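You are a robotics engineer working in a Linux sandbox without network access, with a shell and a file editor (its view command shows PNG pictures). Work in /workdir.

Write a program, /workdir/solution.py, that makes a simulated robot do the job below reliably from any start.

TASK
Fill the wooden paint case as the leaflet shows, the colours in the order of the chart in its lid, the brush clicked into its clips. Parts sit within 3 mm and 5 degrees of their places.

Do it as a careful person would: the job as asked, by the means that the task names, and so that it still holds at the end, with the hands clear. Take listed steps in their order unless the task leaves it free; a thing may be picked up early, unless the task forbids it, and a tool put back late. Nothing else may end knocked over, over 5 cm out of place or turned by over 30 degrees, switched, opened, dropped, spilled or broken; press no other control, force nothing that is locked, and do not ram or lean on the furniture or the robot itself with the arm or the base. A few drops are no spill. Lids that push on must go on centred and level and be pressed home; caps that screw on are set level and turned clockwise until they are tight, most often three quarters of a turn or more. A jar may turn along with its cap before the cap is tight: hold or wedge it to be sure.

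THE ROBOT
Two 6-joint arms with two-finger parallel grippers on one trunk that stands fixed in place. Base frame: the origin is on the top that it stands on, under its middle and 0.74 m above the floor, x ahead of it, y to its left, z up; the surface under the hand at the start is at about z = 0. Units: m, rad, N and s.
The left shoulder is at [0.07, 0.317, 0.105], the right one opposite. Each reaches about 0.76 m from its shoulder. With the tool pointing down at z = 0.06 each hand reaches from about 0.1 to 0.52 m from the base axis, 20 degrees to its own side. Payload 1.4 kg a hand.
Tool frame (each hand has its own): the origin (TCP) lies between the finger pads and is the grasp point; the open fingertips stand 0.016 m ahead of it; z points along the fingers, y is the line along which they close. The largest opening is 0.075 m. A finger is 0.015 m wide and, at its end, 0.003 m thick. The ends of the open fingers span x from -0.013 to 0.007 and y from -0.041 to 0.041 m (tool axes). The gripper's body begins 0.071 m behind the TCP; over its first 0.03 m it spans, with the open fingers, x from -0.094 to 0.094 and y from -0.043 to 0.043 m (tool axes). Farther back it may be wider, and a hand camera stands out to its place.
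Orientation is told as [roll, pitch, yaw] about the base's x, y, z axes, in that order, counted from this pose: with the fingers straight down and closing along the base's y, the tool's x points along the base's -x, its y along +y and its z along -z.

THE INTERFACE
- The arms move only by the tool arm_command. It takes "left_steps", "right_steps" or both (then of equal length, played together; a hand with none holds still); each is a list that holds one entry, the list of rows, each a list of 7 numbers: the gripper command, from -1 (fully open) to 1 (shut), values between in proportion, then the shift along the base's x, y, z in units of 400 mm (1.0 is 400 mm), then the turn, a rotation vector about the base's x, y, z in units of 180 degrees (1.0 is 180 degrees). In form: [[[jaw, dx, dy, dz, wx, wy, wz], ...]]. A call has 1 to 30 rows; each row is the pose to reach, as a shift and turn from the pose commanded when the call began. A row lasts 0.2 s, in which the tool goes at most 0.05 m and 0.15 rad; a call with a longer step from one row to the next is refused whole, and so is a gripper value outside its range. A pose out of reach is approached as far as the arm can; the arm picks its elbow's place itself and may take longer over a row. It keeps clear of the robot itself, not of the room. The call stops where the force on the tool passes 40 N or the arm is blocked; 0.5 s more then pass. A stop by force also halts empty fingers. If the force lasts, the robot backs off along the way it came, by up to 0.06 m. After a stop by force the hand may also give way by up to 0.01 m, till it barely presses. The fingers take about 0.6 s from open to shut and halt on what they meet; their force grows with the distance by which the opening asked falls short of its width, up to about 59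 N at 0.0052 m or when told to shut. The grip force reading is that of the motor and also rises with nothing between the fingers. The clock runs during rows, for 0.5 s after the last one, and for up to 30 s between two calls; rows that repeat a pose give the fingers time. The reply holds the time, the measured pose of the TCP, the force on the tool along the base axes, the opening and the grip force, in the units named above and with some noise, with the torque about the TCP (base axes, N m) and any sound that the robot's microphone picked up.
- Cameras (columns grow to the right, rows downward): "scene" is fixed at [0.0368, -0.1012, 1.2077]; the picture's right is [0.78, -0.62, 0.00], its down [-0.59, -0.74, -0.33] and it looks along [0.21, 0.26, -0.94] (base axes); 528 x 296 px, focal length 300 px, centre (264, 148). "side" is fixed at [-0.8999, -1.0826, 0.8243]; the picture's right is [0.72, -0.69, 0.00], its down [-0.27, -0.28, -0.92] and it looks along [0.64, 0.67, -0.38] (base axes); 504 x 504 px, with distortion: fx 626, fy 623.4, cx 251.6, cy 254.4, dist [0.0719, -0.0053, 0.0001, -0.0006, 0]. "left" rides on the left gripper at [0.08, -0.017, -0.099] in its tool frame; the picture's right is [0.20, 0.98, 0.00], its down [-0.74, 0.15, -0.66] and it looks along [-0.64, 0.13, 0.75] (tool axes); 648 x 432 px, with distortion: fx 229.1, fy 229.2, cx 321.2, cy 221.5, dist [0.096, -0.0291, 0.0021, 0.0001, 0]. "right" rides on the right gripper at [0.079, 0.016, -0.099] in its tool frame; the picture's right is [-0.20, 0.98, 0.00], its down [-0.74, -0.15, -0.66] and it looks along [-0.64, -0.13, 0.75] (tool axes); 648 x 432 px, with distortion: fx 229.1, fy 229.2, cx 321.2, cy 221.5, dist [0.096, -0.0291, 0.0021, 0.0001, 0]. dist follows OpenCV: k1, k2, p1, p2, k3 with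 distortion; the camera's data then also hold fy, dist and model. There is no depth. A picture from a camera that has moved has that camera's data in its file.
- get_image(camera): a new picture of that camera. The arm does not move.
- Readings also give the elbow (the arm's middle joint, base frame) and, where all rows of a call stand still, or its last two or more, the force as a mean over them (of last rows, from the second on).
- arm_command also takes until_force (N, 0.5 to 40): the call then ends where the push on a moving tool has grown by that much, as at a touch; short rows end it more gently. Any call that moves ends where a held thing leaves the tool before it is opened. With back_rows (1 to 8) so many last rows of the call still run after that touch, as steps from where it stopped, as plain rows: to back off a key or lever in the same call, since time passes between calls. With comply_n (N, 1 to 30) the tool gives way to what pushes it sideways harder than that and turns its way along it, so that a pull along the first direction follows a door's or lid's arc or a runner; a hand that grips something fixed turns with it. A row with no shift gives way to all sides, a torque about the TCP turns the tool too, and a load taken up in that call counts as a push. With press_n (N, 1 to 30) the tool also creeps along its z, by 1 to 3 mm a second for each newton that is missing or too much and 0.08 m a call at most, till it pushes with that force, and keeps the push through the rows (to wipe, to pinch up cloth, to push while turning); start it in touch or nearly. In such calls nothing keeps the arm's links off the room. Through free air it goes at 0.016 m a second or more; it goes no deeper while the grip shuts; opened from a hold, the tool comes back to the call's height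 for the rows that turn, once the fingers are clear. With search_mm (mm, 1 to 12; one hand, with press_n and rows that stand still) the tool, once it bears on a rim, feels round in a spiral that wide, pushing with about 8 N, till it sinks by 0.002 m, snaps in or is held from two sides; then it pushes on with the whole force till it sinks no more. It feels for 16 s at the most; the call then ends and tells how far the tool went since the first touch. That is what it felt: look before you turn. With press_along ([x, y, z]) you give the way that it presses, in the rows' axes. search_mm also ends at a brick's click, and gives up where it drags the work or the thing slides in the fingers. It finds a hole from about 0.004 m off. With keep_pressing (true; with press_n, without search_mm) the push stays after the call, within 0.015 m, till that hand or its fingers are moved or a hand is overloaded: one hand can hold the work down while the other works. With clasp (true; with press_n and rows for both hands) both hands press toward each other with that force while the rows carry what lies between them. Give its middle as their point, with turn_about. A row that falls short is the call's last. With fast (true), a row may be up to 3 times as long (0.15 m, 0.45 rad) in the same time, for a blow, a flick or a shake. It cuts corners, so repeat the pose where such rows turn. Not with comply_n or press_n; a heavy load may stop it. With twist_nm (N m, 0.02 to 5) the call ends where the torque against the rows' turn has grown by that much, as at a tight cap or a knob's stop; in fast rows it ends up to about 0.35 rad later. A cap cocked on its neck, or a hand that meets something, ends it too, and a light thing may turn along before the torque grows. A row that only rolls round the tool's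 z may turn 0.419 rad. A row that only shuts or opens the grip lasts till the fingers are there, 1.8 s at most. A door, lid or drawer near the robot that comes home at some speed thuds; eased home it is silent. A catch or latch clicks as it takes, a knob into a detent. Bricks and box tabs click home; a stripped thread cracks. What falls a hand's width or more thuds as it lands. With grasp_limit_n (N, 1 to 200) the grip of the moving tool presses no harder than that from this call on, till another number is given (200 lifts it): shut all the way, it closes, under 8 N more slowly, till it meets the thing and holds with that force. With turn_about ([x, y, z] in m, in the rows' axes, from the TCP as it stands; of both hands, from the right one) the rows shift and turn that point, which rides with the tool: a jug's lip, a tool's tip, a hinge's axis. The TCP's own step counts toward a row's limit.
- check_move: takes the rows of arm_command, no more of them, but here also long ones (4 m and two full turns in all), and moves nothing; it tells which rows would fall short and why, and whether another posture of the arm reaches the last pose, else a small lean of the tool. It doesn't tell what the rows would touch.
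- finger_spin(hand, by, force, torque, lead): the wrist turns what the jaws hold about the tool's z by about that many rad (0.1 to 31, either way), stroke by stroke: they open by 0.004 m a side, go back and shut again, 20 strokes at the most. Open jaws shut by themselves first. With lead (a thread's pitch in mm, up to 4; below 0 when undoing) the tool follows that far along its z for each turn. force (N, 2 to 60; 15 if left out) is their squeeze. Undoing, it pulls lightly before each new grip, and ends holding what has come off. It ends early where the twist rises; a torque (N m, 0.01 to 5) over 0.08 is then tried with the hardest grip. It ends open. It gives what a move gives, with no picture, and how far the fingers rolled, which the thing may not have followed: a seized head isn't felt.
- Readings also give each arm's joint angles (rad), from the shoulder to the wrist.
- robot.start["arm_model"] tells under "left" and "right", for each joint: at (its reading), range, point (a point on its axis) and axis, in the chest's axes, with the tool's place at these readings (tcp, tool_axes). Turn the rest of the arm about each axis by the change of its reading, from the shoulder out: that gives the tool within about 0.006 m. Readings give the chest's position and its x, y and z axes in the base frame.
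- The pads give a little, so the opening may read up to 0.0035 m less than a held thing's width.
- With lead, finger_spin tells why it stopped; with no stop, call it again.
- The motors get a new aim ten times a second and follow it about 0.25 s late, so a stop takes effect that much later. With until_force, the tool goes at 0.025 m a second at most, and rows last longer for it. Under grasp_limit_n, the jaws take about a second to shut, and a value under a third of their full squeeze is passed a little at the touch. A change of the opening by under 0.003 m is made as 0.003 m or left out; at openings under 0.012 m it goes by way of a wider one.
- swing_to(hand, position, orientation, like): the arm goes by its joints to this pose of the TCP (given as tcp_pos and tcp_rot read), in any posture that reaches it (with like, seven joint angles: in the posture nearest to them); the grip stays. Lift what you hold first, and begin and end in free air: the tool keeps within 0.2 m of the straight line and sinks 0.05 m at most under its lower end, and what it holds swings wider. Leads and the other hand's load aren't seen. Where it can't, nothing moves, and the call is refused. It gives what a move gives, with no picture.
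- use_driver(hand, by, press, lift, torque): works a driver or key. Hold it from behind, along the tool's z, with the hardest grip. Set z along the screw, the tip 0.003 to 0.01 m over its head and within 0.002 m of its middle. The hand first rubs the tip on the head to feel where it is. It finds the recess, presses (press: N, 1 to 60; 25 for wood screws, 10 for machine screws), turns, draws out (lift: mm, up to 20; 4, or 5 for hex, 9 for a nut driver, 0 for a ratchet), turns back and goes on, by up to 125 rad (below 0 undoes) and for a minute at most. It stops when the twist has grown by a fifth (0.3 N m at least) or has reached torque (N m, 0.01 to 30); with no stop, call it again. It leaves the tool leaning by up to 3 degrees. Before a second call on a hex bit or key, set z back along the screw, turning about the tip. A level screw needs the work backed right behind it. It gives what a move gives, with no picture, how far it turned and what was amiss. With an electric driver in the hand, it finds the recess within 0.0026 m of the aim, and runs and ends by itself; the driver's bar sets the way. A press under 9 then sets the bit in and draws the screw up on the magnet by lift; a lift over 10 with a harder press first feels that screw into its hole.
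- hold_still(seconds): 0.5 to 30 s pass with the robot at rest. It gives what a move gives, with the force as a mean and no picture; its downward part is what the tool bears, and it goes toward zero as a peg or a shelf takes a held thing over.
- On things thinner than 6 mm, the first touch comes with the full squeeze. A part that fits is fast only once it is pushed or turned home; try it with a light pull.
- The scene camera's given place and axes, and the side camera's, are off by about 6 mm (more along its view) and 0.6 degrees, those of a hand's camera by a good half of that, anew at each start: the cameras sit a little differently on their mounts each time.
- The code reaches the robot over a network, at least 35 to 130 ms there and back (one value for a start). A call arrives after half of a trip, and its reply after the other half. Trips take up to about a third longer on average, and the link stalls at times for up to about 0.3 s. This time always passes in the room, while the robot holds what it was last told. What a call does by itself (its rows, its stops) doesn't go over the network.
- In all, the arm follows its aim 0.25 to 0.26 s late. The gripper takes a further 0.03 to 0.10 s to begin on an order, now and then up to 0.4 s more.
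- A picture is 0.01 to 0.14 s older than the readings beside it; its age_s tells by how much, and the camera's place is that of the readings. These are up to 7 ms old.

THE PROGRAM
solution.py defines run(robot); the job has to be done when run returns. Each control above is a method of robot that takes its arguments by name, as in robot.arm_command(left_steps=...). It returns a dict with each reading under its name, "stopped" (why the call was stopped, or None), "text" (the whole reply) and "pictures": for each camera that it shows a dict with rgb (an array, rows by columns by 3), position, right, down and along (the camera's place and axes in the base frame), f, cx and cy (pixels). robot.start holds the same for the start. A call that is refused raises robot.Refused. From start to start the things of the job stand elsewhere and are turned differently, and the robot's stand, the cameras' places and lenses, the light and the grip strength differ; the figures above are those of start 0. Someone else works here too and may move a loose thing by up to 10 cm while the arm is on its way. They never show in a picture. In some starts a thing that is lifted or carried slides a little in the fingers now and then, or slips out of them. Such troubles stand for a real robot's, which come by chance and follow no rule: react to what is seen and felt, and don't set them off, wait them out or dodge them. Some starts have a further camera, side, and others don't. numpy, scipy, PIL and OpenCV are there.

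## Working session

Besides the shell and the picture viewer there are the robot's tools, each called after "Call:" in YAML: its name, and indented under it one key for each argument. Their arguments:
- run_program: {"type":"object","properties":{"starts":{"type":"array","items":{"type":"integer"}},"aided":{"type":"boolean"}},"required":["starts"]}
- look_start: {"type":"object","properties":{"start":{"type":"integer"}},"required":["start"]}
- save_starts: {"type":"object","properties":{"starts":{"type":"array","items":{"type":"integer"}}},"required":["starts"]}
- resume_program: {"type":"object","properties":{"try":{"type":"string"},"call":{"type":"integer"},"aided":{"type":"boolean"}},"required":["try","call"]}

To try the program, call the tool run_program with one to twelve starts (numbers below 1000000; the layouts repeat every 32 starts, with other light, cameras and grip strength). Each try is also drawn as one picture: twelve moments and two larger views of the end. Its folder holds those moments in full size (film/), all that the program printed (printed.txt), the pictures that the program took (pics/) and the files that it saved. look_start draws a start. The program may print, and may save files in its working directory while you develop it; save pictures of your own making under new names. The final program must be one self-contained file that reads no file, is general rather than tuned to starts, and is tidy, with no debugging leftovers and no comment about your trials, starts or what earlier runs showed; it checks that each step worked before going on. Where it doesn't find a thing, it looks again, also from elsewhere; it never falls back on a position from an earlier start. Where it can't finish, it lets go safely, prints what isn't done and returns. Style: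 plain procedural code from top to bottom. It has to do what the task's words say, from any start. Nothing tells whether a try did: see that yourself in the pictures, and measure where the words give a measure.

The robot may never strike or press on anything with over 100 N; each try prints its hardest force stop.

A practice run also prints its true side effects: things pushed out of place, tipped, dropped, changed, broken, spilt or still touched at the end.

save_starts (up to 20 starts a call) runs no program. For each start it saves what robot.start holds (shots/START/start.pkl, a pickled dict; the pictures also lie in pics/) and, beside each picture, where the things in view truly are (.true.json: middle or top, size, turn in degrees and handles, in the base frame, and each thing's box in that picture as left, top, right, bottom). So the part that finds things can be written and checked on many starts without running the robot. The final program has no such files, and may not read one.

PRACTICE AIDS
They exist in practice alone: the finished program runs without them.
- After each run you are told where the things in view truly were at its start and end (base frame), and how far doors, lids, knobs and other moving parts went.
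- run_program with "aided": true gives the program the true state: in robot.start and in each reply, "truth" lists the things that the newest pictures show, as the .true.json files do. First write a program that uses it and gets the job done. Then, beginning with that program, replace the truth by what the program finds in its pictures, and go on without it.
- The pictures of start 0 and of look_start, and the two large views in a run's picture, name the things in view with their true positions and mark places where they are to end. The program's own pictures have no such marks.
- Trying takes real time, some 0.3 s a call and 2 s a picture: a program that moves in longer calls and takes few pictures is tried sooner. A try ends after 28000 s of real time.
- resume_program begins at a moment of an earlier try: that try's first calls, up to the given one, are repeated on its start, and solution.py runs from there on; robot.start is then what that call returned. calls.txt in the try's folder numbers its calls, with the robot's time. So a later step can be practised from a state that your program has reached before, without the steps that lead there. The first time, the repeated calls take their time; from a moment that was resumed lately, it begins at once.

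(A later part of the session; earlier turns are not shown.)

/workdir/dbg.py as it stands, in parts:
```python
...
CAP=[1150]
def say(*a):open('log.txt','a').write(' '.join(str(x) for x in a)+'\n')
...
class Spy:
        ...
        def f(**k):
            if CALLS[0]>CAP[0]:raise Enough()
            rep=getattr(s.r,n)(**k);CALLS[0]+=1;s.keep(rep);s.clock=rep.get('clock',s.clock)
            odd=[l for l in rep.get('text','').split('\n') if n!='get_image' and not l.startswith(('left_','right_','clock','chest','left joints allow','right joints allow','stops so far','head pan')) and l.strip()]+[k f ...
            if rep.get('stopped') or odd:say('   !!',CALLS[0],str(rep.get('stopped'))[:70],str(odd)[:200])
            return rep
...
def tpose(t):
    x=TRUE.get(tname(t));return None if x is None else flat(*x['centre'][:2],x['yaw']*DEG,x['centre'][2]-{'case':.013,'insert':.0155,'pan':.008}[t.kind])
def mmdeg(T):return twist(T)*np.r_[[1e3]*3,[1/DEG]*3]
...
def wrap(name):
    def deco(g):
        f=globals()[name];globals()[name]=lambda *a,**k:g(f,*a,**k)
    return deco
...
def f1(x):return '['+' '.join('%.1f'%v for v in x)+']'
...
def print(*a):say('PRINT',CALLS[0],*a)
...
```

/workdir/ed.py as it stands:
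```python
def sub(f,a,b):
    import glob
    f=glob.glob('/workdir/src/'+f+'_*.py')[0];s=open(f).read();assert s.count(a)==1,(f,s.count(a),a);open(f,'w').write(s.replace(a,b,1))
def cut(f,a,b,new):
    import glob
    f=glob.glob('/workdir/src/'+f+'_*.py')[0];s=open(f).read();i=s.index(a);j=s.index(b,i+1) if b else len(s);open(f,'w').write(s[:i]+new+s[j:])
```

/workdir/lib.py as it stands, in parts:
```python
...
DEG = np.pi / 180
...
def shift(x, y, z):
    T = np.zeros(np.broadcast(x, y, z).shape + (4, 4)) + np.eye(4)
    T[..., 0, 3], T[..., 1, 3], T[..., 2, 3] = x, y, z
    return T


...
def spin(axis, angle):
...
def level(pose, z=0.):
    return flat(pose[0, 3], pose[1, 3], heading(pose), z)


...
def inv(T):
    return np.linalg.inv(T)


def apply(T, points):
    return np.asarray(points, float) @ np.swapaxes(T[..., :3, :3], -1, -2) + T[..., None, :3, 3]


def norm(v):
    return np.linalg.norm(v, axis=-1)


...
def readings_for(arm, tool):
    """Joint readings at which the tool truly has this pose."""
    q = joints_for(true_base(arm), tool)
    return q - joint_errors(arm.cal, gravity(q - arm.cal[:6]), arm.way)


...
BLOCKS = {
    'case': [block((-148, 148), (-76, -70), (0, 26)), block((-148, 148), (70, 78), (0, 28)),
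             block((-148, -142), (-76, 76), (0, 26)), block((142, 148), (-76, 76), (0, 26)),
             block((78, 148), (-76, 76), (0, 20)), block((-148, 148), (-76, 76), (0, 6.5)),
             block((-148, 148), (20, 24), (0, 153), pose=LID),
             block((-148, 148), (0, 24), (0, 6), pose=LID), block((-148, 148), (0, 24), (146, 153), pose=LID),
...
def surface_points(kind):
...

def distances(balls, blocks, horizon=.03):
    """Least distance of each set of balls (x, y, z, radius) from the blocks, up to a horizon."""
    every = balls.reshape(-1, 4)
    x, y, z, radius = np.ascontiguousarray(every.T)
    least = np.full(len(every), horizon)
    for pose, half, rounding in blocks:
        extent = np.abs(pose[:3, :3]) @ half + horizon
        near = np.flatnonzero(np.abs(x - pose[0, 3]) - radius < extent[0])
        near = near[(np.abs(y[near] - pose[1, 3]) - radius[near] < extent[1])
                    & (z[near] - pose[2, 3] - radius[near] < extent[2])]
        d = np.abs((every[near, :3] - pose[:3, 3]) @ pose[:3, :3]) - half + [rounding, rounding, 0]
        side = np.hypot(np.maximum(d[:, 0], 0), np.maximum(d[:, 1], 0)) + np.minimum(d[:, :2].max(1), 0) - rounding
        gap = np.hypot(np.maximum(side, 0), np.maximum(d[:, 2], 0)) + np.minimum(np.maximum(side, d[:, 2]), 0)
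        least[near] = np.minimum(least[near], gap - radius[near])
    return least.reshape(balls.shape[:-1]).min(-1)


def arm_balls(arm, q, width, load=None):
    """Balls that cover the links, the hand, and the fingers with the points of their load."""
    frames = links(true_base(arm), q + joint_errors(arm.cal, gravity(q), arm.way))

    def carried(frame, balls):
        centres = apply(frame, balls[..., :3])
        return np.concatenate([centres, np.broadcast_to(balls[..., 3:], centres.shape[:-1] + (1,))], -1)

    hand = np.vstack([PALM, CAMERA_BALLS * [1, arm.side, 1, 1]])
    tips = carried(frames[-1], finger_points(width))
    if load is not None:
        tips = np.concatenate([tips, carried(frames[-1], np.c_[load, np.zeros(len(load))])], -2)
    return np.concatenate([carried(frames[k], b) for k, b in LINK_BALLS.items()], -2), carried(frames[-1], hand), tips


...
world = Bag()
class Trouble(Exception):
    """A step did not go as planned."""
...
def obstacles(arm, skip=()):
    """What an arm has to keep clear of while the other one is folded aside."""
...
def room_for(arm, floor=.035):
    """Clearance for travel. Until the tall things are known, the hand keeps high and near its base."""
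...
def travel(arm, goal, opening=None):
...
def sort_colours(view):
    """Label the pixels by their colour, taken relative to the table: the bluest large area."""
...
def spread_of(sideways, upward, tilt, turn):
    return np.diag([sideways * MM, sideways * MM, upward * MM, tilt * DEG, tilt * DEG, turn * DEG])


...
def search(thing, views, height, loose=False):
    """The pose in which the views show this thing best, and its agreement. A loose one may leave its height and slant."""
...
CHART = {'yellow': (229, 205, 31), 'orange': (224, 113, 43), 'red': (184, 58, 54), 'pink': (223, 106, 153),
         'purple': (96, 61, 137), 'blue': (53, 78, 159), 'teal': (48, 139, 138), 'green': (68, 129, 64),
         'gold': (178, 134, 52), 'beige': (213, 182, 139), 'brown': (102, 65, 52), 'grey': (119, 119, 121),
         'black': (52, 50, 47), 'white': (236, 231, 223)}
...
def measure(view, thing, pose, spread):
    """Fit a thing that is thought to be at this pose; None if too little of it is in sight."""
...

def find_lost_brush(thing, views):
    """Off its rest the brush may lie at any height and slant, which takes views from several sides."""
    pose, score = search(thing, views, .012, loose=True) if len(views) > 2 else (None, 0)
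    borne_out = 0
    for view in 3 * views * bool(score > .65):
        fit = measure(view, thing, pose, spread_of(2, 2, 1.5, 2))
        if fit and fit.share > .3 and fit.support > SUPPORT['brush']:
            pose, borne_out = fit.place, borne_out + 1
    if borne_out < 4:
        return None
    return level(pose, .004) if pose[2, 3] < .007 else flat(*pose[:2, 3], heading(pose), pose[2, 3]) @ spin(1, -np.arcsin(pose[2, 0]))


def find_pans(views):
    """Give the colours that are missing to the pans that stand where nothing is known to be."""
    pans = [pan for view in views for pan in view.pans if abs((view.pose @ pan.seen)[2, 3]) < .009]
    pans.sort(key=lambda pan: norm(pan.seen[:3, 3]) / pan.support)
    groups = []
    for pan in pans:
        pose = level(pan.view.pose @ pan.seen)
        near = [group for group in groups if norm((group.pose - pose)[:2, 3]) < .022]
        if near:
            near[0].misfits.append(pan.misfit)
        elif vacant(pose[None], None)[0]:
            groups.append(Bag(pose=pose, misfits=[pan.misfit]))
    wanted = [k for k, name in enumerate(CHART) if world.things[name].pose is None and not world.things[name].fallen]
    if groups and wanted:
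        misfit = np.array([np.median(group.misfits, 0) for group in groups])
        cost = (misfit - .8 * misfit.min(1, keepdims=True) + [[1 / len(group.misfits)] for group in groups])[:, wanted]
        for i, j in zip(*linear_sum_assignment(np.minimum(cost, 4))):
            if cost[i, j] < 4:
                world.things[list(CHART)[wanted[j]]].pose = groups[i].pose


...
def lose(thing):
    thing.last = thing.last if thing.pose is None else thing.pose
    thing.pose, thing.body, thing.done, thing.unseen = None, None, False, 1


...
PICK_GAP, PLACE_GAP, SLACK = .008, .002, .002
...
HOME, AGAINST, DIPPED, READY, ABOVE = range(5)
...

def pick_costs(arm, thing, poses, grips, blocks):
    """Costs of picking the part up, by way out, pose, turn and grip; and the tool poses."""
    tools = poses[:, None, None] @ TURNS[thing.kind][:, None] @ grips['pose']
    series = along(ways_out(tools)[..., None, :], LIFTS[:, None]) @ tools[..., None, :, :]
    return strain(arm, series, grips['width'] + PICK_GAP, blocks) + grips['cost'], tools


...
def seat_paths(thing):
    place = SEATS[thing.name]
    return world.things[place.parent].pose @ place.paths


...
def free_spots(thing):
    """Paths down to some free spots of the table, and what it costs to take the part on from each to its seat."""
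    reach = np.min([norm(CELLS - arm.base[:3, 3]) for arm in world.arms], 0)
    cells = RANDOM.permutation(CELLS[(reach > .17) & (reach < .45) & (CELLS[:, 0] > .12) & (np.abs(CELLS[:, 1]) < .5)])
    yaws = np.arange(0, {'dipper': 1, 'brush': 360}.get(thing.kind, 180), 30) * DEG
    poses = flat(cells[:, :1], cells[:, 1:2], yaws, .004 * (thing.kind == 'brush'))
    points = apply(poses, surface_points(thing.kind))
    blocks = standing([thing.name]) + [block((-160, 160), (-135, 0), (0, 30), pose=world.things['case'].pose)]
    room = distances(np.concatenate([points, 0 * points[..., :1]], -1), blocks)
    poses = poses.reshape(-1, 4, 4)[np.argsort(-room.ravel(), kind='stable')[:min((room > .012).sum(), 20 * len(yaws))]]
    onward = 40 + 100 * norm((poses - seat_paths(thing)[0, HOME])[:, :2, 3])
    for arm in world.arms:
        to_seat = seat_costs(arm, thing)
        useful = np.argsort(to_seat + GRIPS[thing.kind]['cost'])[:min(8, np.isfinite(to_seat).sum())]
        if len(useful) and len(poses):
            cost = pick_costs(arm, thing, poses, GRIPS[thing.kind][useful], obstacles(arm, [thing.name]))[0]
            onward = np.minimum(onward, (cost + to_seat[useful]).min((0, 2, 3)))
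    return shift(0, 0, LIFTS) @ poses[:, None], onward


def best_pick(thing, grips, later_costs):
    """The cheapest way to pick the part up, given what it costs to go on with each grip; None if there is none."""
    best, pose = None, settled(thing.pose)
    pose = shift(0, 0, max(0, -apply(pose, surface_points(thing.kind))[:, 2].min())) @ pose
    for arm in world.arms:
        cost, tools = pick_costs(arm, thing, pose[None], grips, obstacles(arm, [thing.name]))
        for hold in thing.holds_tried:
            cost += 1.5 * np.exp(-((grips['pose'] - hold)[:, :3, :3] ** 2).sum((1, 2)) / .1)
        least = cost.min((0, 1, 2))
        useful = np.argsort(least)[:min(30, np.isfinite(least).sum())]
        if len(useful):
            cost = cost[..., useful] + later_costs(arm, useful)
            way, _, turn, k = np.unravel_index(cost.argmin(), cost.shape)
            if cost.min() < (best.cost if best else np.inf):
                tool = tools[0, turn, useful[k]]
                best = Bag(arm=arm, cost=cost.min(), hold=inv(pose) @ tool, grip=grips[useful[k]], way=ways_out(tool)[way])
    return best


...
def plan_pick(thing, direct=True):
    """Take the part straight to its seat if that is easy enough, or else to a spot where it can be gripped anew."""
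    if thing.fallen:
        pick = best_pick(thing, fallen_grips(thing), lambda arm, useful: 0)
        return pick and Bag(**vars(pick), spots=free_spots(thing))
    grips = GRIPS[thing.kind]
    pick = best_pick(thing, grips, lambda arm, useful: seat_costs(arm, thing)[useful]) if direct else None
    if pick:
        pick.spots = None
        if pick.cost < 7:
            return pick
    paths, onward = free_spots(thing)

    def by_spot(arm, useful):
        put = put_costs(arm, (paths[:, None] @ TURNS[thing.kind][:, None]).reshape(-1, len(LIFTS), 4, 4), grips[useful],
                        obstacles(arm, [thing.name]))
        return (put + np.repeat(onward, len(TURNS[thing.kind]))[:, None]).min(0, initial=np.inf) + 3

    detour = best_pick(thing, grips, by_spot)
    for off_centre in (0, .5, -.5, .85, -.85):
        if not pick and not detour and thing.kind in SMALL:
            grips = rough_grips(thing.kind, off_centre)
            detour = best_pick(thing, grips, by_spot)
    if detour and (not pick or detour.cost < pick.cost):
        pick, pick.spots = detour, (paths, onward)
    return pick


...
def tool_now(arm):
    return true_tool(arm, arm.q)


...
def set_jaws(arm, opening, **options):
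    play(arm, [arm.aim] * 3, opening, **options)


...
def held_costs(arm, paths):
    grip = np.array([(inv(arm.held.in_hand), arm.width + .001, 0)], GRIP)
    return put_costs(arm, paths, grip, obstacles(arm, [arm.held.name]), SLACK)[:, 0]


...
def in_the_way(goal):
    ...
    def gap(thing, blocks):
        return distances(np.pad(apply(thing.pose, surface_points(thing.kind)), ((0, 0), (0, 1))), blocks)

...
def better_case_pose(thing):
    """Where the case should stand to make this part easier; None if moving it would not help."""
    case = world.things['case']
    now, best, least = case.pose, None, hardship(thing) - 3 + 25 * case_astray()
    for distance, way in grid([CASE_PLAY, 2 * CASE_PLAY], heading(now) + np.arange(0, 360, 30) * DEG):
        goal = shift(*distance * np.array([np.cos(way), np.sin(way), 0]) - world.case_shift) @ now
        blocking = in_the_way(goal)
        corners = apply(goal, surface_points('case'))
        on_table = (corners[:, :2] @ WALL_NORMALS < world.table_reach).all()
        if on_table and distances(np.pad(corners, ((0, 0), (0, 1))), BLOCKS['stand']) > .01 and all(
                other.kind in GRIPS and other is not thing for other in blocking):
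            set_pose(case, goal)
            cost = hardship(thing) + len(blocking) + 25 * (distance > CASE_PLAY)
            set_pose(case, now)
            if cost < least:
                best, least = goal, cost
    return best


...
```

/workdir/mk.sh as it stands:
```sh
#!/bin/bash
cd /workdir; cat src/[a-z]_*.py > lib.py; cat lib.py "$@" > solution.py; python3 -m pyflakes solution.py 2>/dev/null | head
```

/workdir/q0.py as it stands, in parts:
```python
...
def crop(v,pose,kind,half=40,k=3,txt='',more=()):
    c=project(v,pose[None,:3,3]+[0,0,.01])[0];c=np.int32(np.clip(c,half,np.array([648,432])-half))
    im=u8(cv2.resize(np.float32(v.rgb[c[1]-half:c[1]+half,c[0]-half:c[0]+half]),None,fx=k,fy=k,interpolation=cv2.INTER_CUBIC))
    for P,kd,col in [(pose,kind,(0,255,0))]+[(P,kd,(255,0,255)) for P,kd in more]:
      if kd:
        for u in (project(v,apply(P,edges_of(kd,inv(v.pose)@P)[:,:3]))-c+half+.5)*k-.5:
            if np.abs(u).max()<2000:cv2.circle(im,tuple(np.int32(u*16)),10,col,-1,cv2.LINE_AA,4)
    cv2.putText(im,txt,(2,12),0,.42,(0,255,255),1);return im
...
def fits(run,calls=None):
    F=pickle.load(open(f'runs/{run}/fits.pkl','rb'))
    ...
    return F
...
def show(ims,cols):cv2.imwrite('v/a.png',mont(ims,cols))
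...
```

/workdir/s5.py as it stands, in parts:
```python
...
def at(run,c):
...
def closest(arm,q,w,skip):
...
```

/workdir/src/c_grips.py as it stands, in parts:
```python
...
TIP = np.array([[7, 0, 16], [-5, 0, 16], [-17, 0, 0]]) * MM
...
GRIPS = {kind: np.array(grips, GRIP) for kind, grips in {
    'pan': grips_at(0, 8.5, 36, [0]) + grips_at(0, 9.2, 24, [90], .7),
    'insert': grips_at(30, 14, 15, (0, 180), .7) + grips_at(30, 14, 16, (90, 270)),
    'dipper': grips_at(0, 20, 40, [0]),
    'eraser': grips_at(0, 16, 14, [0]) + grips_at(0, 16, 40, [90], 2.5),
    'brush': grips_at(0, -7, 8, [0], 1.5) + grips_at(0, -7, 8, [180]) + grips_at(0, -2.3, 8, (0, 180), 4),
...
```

View /workdir/v/a.png

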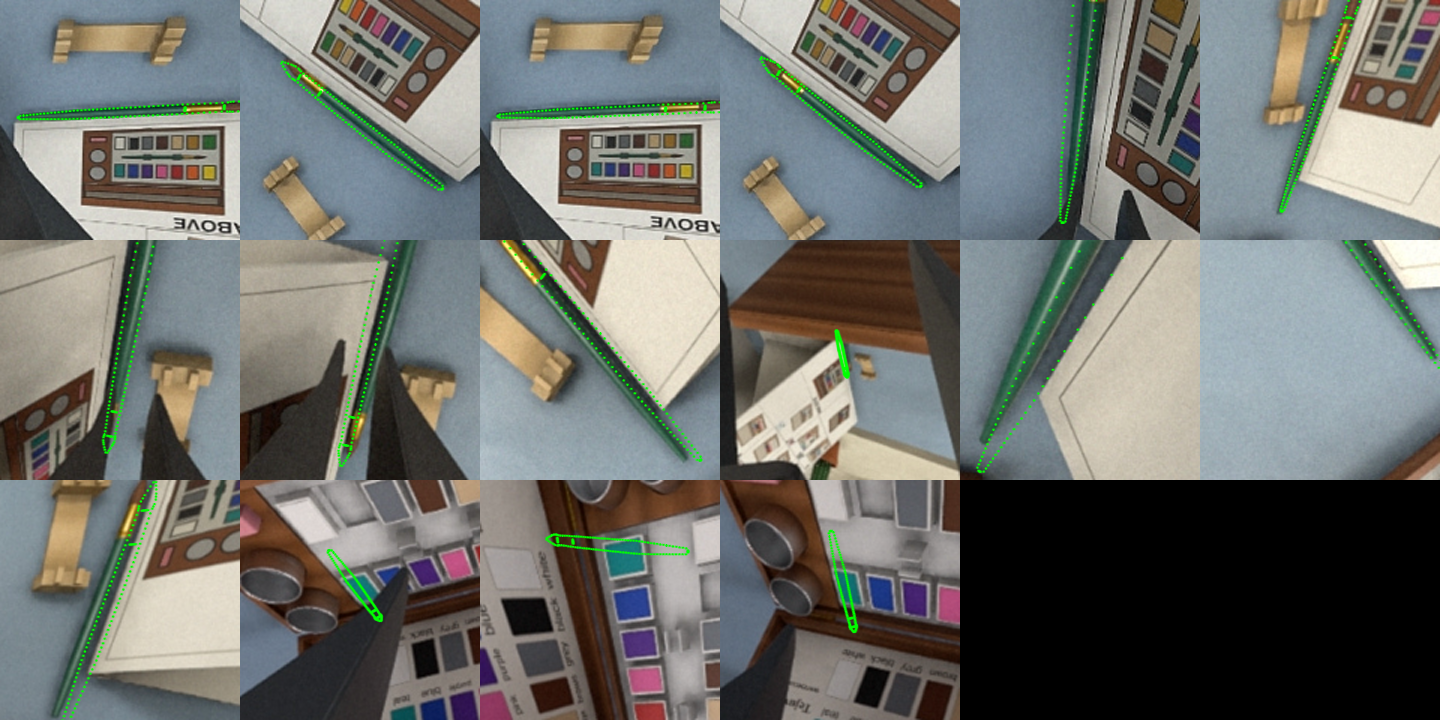

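```bash
cd /workdir; sed -n '/^def edges_of/,/^def edge_profiles/p' src/f_fit.py | head -90; grep -n "brush" src/f_fit.py
```

```text
def edges_of(kind, seen, fallen=False, white=False):
    """A thing's edges when it has this pose in the camera's frame; outlines change with the side it is seen from."""
    eye = inv(seen)[:3, 3]
    if fallen:
        return SOLIDS[kind][showing(SOLIDS[kind], eye), :10]
    if kind == 'brush':
        return moved_edges(spin(0, np.arctan2(-eye[1], eye[2])), EDGES[kind])
    if kind != 'pan':
        return EDGES[kind]
    edges = pan_edges(eye, white)
    return edges[np.abs(edges[:, 3:6] @ eye) < .93 * norm(eye)]


def finger_edges(width):
    edges = []
    for s in (-1, 1):
        def at(x, y, z):
            return [x, s * (width / 2 / MM + y), z]
        knee = at(7.41, 7.07, -12.25)
        edges += [line(at(7.15, 2.41, 15.1), knee, [0, s, 0], -1, 2), line(knee, at(7.83, 17.36, -37.97), [0, s, 0], -1, 2),
                  line(at(-9.5, 0, 10.57), at(-27.5, 0, -13.84), [0, -s, 0], -1, 2),
                  line(at(7.23, -1.1, 14.22), at(7.23, 2.7, 14.22), [0, 0, 1], -1)]
    return np.vstack(edges)


# ---------------------------------------------------------------- fitting a thing's edges to a picture

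def pixels(view, P):
    """Pixels of points that are given in the camera's frame."""
    z = np.maximum(P[..., 2], 1e-4)
    x, y = P[..., 0] / z, P[..., 1] / z
    r = np.minimum(x * x + y * y, 3.)
    k1, k2, p1, p2, _ = view.lens
    gain = 1 + r * (k1 + k2 * r)
    return np.stack([x * gain + 2 * p1 * x * y + p2 * (r + 2 * x * x),
                     y * gain + 2 * p2 * x * y + p1 * (r + 2 * y * y)], -1) * view.focal + view.centre


def project(view, points):
    return pixels(view, apply(inv(view.pose), points))


def on_level(view, uv, z):
    """Where the rays of these pixels meet the height z, and how steeply."""
    rays = cv2.undistortPoints(((np.reshape(uv, (-1, 1, 2)) - view.centre) / view.focal), np.eye(3), view.lens)[:, 0]
    rays = np.c_[rays, np.ones(len(rays))] @ view.pose[:3, :3].T
    return view.pose[:3, 3] + rays * (z - view.pose[2, 3]) / np.minimum(rays[:, 2:], -1e-3), -rays[:, 2] / norm(rays)


def sample(image, uv, border=cv2.BORDER_REPLICATE):
    rows = np.clip(uv, -99, 9999).reshape(-1, uv.shape[-2], 2).astype(np.float32)
    values = cv2.remap(image, rows, None, cv2.INTER_LINEAR, borderMode=border)
    return np.float32(values).reshape(uv.shape[:-1] + image.shape[2:])


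def nearest_pixels(view, uv):
    """Rows and columns, kept within the picture."""
    return tuple(np.moveaxis(np.clip(uv[..., ::-1] + .5, 0, np.array(view.mask.shape) - 1).astype(int), -1, 0))


def open_area(view):
    """Mask of the picture without the hand itself."""
    mask = np.pad(np.ones(np.array(view.rgb.shape[:2]) - 8, np.uint8), 4)
    if view.arm:
        points = finger_points(view.width)[:, :3].reshape(2, -1, 8, 3)
        parts = [finger[k:k + 2].reshape(-1, 3) for finger in points for k in range(len(finger) - 1)]
        for part in parts + [grid([-.096, .003], np.linspace(-.05, .05, 5), [-.057, -.085])]:
            hull = cv2.convexHull(np.int32(np.round(pixels(view, apply(inv(true_mount(view.arm)), part)))))
            cv2.fillConvexPoly(mask, hull, 0)
        mask = cv2.erode(mask, np.ones((5, 5), np.uint8))
    return mask


def in_sight(view, points, blocks=(), gripped=False):
    """Which points the picture shows. The mask is too generous for what lies right between the fingers."""
    if gripped:
        tool, half = view.pose @ inv(true_mount(view.arm)), view.width / 2 / MM
        blocks = blocks + [block((-30, 9), y, (-60, 17), pose=tool) for y in ((half - .5, half + 9), (-half - 9, .5 - half))]
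    shrunk = [(pose, half - .0012 - .15 * np.array([r, r, 0]), r) for pose, half, r in blocks]
    seen = gripped | (sample(view.mask, project(view, points), cv2.BORDER_CONSTANT) > 0)
    return seen & (apply(inv(view.pose), points)[:, 2] > .03) & ~hidden(view.pose[None, :3, 3], points, shrunk)[0]


def edge_profiles(view, T, edges, reach):
42:    'brush': np.vstack([line([x, s * r, 0], [next_x, s * next_r, 0], [0, s, 0], 0)
71:SUPPORT = {'case': .55, 'insert': .55, 'pan': .65, 'dipper': .42, 'eraser': .7, 'brush': .6}
94:    if kind == 'brush':
```

```bash
cd /workdir; cat > x7.py <<'EOF'
from s5 import *
ims=[]
for run,c0,rng in (('021_start45',882,(882,892)),('021_start45',882,(896,912)),('021_start36',568,(568,577)),('021_start36',568,(583,596)),('021_start36',568,(622,640))):
    at(run,c0);t=world.things['brush'];F=fits(run,range(*rng));V=[e[0] for e in F]
    for v in V:v.arm=world.arms[v.hand=='right'];sort_colours(v)
    V=V[:4]
    if t.pose is not None:lose(t)
    R=[search(t,V,h) for h in (.004,.01,.017)]+[search(t,V,.012,True)]
    print(run,rng,len(V),[(round(s,2),(P[:3,3]*1e3).round().astype(int).tolist()) for P,s in R])
    P=R[0][0];G=[measure(v,t,P,spread_of(3,2,.5,4)) for v in V];print('    ',[f and (round(f.support,2),mmdeg(inv(P)@f.place)[:3].round(1).tolist()) for f in G])
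    ims+=[crop(v,P,'brush',60,2,more=[(f.place,'brush')] if f else []) for v,f in list(zip(V,G))[:3]]
    t.pose=P;p=plan_pick(t);print('    pick',p and (p.arm.name,round(p.cost,1)),(apply(inv(world.things['leaflet'].pose),[P[:3,3]])*1e3).round())
show(ims,6)
EOF
python3 x7.py 2>&1 | cut -c1-220
```

```text
021_start45 (882, 892) 3 [(0.78, [540, 248, 4]), (0.95, [539, 248, 10]), (0.68, [538, 251, 17]), (0.97, [540, 251, 8])]
     [(1.0, [1.5, -2.2, 0.7]), (0.95, [1.4, -2.2, 0.8]), (0.72, [0.9, -7.5, -2.3])]
    pick None [[  -5. -133.    4.]]
021_start45 (896, 912) 4 [(0.65, [548, 160, 4]), (0.94, [540, 251, 10]), (0.95, [537, 259, 17]), (0.98, [541, 256, 11])]
     [None, None, (0.26, [-0.1, 3.1, 0.1]), None]
    pick None [[   5. -221.    4.]]
021_start36 (568, 577) 3 [(0.98, [540, 196, 4]), (0.93, [540, 192, 10]), (0.68, [540, 177, 17]), (0.98, [540, 198, 7])]
     [(1.0, [-0.1, 0.8, 0.7]), (0.97, [-5.0, -3.6, -1.8]), (0.88, [0.3, -3.3, -1.0])]
    pick None [[  -6. -161.    4.]]
021_start36 (583, 596) 3 [(0.95, [541, 199, 4]), (0.95, [541, 191, 10]), (0.82, [539, 173, 17]), (0.95, [541, 195, 6])]
     [(0.92, [-3.2, -2.1, 0.5]), (0.9, [-3.1, -3.4, -0.3]), (1.0, [-2.4, -2.3, -1.1])]
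    pick None [[  -5. -158.    4.]]
021_start36 (622, 640) 4 [(0.94, [541, 197, 4]), (0.99, [539, 193, 10]), (0.81, [535, 188, 17]), (0.99, [540, 191, 9])]
     [(0.78, [0.2, -3.0, 8.2]), (1.0, [-2.7, -3.3, -0.1]), (1.0, [-0.7, -2.2, 1.1]), (0.72, [-4.9, -3.5, 3.1])]
    pick None [[  -5. -160.    4.]]
```

View /workdir/v/a.png

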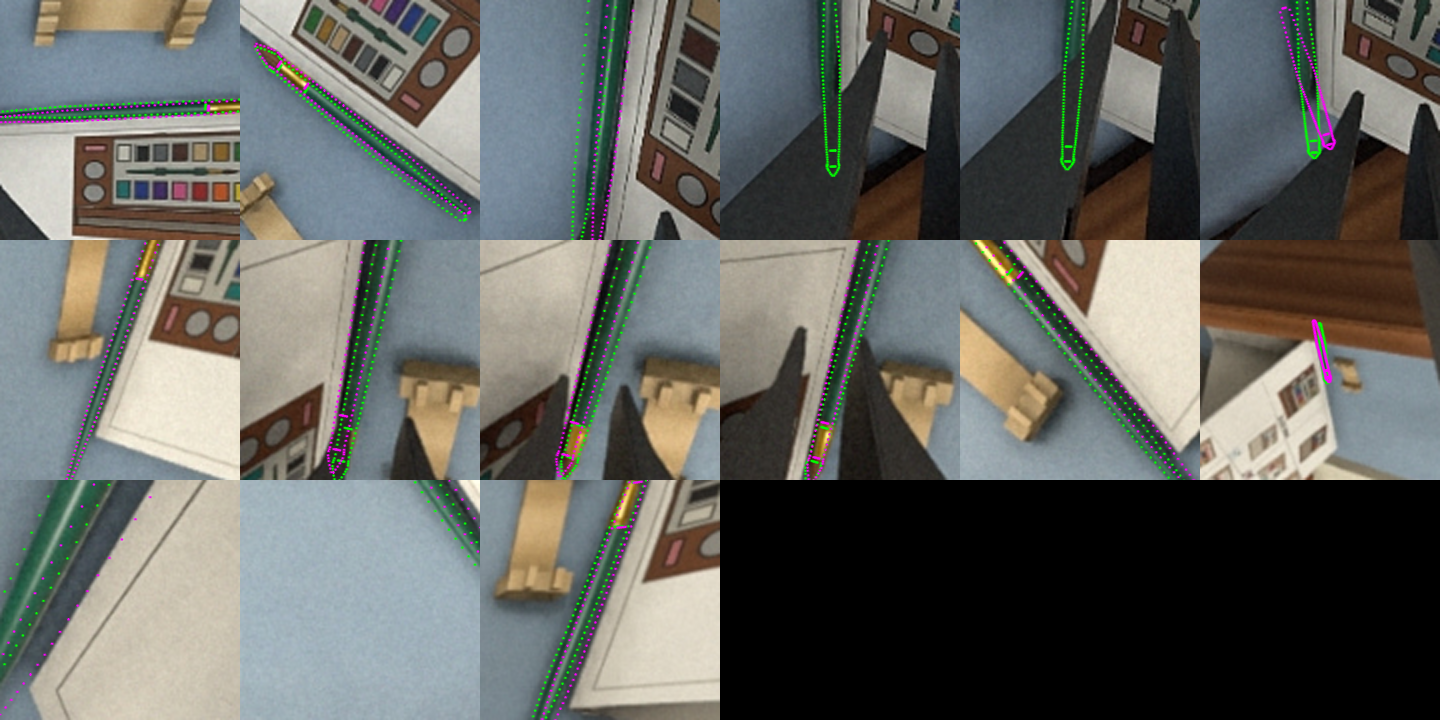

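```bash
cd /workdir; cat > e6.py <<'EOF'
from ed import *
cut('h','def find_lost_brush','def find_pans','''def find_lost_brush(thing, views):
    """Off its rest the brush may lie at any height and slant, which takes views from several sides."""
    pose, score = search(thing, views, .012, loose=True) if len(views) > 2 else (None, 0)
    if score < .82:
        return None
    return level(pose, .004) if pose[2, 3] < .011 else level(pose, pose[2, 3]) @ spin(1, -np.arcsin(pose[2, 0]))


''')
sub('i',"def pick_costs(arm, thing, poses, grips, blocks):","def pick_costs(arm, thing, poses, grips, blocks, slack=0.):")
sub('i',"grips['width'] + PICK_GAP, blocks) + grips['cost'], tools","grips['width'] + PICK_GAP, blocks, slack) + grips['cost'], tools")
sub('i',"def best_pick(thing, grips, later_costs):","def best_pick(thing, grips, later_costs, slack=0.):")
sub('i',"cost, tools = pick_costs(arm, thing, pose[None], grips, obstacles(arm, [thing.name]))","cost, tools = pick_costs(arm, thing, pose[None], grips, obstacles(arm, [thing.name]), slack)")
sub('i','''    if detour and (not pick or''','''    if not pick and not detour and thing.kind == 'brush' and thing.last is not None:
        detour = best_pick(thing, grips, by_spot, slack=.008)  # it has rolled up against something: wedge a finger in
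    if detour and (not pick or''')
EOF
python3 e6.py && ./mk.sh dbg.py && cat > x2.py <<'EOF'
from s5 import *
for run,c0,rng in (('021_start45',882,(882,892)),('021_start36',568,(568,577)),('021_start36',568,(622,640)),('021_start56',832,None)):
    at(run,c0);t=world.things['brush']
    if rng:
        F=fits(run,range(*rng));V=[e[0] for e in F][:4]
        for v in V:v.arm=world.arms[v.hand=='right'];sort_colours(v)
        t.pose=find_lost_brush(t,V)
    t0=time.time();p=plan_pick(t);T=t.pose@p.hold if p else 0
    print(run,(t.pose[:3,3]*1e3).round(),'pick',p and (p.arm.name,round(p.cost,1),apply(p.grip['pose'],TIP)[:,2].min()*1e3,bool(p.spots),'roll',round(np.arcsin(T[2,1])/DEG),closest(p.arm,readings_for(p.arm,T),.016,['brush'])),time.time()-t0)
EOF
python3 x2.py 2>&1 | cut -c1-300
```

```text
021_start45 [540. 250.   4.] pick ('left', 37.5, -2.3, True, 'roll', -32, [(-4.0, 'tips', 'leaflet', 0, [-5, -11, 16])]) 28.069711685180664
021_start36 [540. 199.   4.] pick ('left', 35.4, -2.3, True, 'roll', -32, [(-3.7, 'tips', 'rest', 1, [-2, 14, -6]), (-3.3, 'tips', 'leaflet', 0, [-5, -11, 16]), (-1.4, 'tips', 'rest', 0, [-7, 12, 4])]) 21.71287727355957
021_start36 [540. 194.   4.] pick ('left', 35.4, -2.3, True, 'roll', 32, [(-3.8, 'tips', 'rest', 1, [8, -14, -6]), (-3.3, 'tips', 'leaflet', 0, [7, 11, 16]), (-1.1, 'tips', 'rest', 0, [8, -12, 4])]) 17.979453802108765
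021_start56 [160. -66.   0.] pick ('left', 5.6, -2.3, False, 'roll', 0, []) 0.8596866130828857
```

```bash
cd /workdir; cat > e6.py <<'EOF'
from ed import *
sub('j','''        if on_table and distances(np.pad(corners, ((0, 0), (0, 1))), BLOCKS['stand']) > .01 and all(
                other.kind in GRIPS and other is not thing for other in blocking):
''','''        free = distances(as_balls(corners), BLOCKS['stand']) > .01 and all(t.kind in GRIPS and t is not thing for t in blocking)
        if on_table and free and norm((goal - now)[:3, 3]) > .01:
''')
sub('j',"distances(np.pad(apply(thing.pose, surface_points(thing.kind)), ((0, 0), (0, 1))), blocks)","distances(as_balls(apply(thing.pose, surface_points(thing.kind))), blocks)")
sub('i',"distances(np.concatenate([points, 0 * points[..., :1]], -1), blocks)","distances(as_balls(points), blocks)")
sub('b',"np.c_[load, np.zeros(len(load))]","as_balls(load)")
sub('b','''def distances(''','''def as_balls(points):
    return np.concatenate([points, 0 * points[..., :1]], -1)


def distances(''')
EOF
python3 e6.py; cat > t10.py <<'EOF'

PLAN={};DROPPED=set();DR=[None]
@wrap('set_up_arms')
def _(f,robot):
    DR[0]=R=np.random.default_rng(int(abs(robot.start['pictures']['scene']['position'][0])*1e4));CAP[0]=1350
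    c=tpose(world.things['case'])
    hard=c is not None and min(norm(c[:2,3]-[.433,.256]),norm(c[:2,3]-[.557,-.015]))<.02
    if not hard:
        PLAN[(list(CHART)[4:]+['eraser']*3)[R.integers(13)]]='seat';PLAN['brush']=['rest','rest','table','case'][R.integers(4)]
    say('PLAN',PLAN);f(robot)
@wrap('put_in')
def _(f,arm):
    t=arm.held;R=DR[0]
    if t.name in PLAN and t.name not in DROPPED and np.isfinite(held_costs(arm,seat_paths(t))).any():
        DROPPED.add(t.name);how=PLAN[t.name]
        base=tool_now(arm) if how in('table','rest') else seat_paths(t)[held_costs(arm,seat_paths(t)).argmin(),ABOVE]@inv(t.in_hand)
        s={'rest':.002,'seat':.003,'table':.05,'case':.02}[how]
        T=shift(*R.normal(size=(2,300))*s,R.uniform(-.012,.0,300) if s<.01 else R.uniform(.0,.04,300))@base
        q=readings_for(arm,T);ok=(room_for(arm,.01)(q)>.003)
        if ok.any():
            travel(arm,q[ok][0]);say('DROP',t.name,CALLS[0],f1((tool_now(arm)@t.in_hand)[:3,3]*1e3));set_jaws(arm,arm.width+.012);arm.width=0
            raise Trouble('dropped on purpose')
    return f(arm)
EOF
./mk.sh dbg.py t10.py; cat fake.py | head -50; rm -f log.txt; (time timeout 500 python3 fake.py 19) 2>&1 | tail -8 | cut -c1-200; grep -E "PLAN|DROP|CRASH|DONE|Error" log.txt | cut -c1-200| head
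```

```text
# kinematic stand-in for the robot, for catching programming errors
import pickle,sys,time,numpy as np
import solution as L
class Robot:
    class Refused(Exception):pass
    def __init__(s,n):
        s.start=pickle.load(open(f'shots/{n}/start.pkl','rb'));s.T={h:L.read_tool(s.start,h) for h in('left','right')};s.E={h:L.inv(s.T[h])@L.camera_pose(s.start['pictures'][h]) for h in s.T};s.t=0
    def rep(s):
        r=dict(s.start,clock=s.t,stopped=None,text="")
        for h,T in s.T.items():r[h+'_tcp_pos']=T[:3,3];r[h+'_tcp_rot']=L.Rotation.from_matrix((T@L.DOWN)[:3,:3]).as_euler('xyz')
        return r
    def swing_to(s,hand,position,orientation):s.T[hand]=L.read_tool({'a_tcp_pos':position,'a_tcp_rot':orientation},'a');return s.rep()
    def hold_still(s,seconds):return s.rep()
    def arm_command(s,**k):
        for h in s.T:
            if h+'_steps' in k:
                r=np.array(k[h+'_steps'][0]);M=L.motion(np.c_[r[:,1:4]*.4,r[:,4:]*np.pi]);d=L.twist(L.inv(np.vstack([np.eye(4)[None],M[:-1]]))@M)
                assert L.norm(d[:,:3]).max()<.05 and L.norm(d[:,3:]).max()<.15 and len(r)<=30
                T=s.T[h].copy();T[:3,:3]=M[-1,:3,:3]@T[:3,:3];T[:3,3]+=M[-1,:3,3];s.T[h]=T;s.t+=.2*len(r)+.5
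        return s.rep()
    def get_image(s,camera):
        p=dict(s.start['pictures'][camera])
        if camera in s.T:T=s.T[camera]@s.E[camera];p.update(position=T[:3,3],right=T[:3,0],down=T[:3,1],along=T[:3,2])
        return {'pictures':{camera:p}}
t=time.time();L.run(Robot(int(sys.argv[1])));print(time.time()-t)
212.9035518169403

real	3m33.767s
user	4m23.202s
sys	0m15.487s
PLAN {'black': 'seat', 'brush': 'case'}
DONE 0 ['insert', 'yellow', 'orange', 'red', 'pink', 'purple', 'blue', 'teal', 'green', 'gold', 'beige', 'brown', 'grey', 'black', 'white', 'first dipper', 'second dipper', 'eraser', 'brush']
```

```bash
cd /workdir && ls && wc -l src/*.py && cat mk.sh
```

```text
R.pkl
a2.py
at109.pkl
at131.pkl
at155.pkl
at183.pkl
at205.pkl
at228.pkl
at251.pkl
at276.pkl
at299.pkl
at320.pkl
at340.pkl
at361.pkl
at383.pkl
at407.pkl
at434.pkl
at458.pkl
at484.pkl
at507.pkl
at533.pkl
at559.pkl
at585.pkl
at610.pkl
at626.pkl
at85.pkl
base.py
cal1.py
cal2.py
coldata.pkl
coldata2.pkl
d19.py
dbg.py
dig.sh
e1.py
e2.py
e3.py
e4.py
e5.py
e6.py
e_.py
ed.py
end.pkl
ends.py
f1.py
f2.py
fake.py
fits.pkl
holds.pkl
joints.pkl
kin.py
lib.py
log.txt
m2.py
m3.py
m4.py
meas.py
mk.sh
mont.py
mv.py
p0.py
p1.py
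p2.py
p3.py
p4.py
p5.py
pics
q0.py
q1.py
q2.py
q3.py
q4.py
q5.py
q6.py
q7.py
q8.py
r1.py
r2.py
r3.py
r4.py
r5.py
r6.py
r7.py
runs
s1.py
s10.py
s11.py
s12.py
s13.py
s14.py
s15.py
s2.py
s3.py
s4.py
s5.py
s6.py
s7.py
s8.py
s9.py
selfcol.pkl
shots
solution.py
src
src_019
src_020
src_021
start0
survey.pkl
t1.py
t10.py
t2.py
t3.py
t4.py
t5.py
t6.py
t7.py
t8.py
t9.py
u0.py
u1.py
u2.py
u3.py
u4.py
u5.py
u6.py
u7.py
u8.py
v
v1.py
v10.py
v11.py
v12.py
v2.py
v3.py
v4.py
v5.py
v6.py
v7.py
v8.py
v9.py
vis0.py
w1.py
w2.py
w3.py
w4.py
w5.py
x1.py
x2.py
x3.py
x4.py
x5.py
x6.py
x7.py
   179 src/a_geom.py
   127 src/b_shapes.py
   109 src/c_grips.py
   193 src/d_move.py
   106 src/e_view.py
   322 src/f_fit.py
   307 src/g_find.py
   252 src/h_survey.py
   154 src/i_plan.py
   377 src/j_handle.py
   147 src/z_run.py
  2273 total
#!/bin/bash
cd /workdir; cat src/[a-z]_*.py > lib.py; cat lib.py "$@" > solution.py; python3 -m pyflakes solution.py 2>/dev/null | head
```

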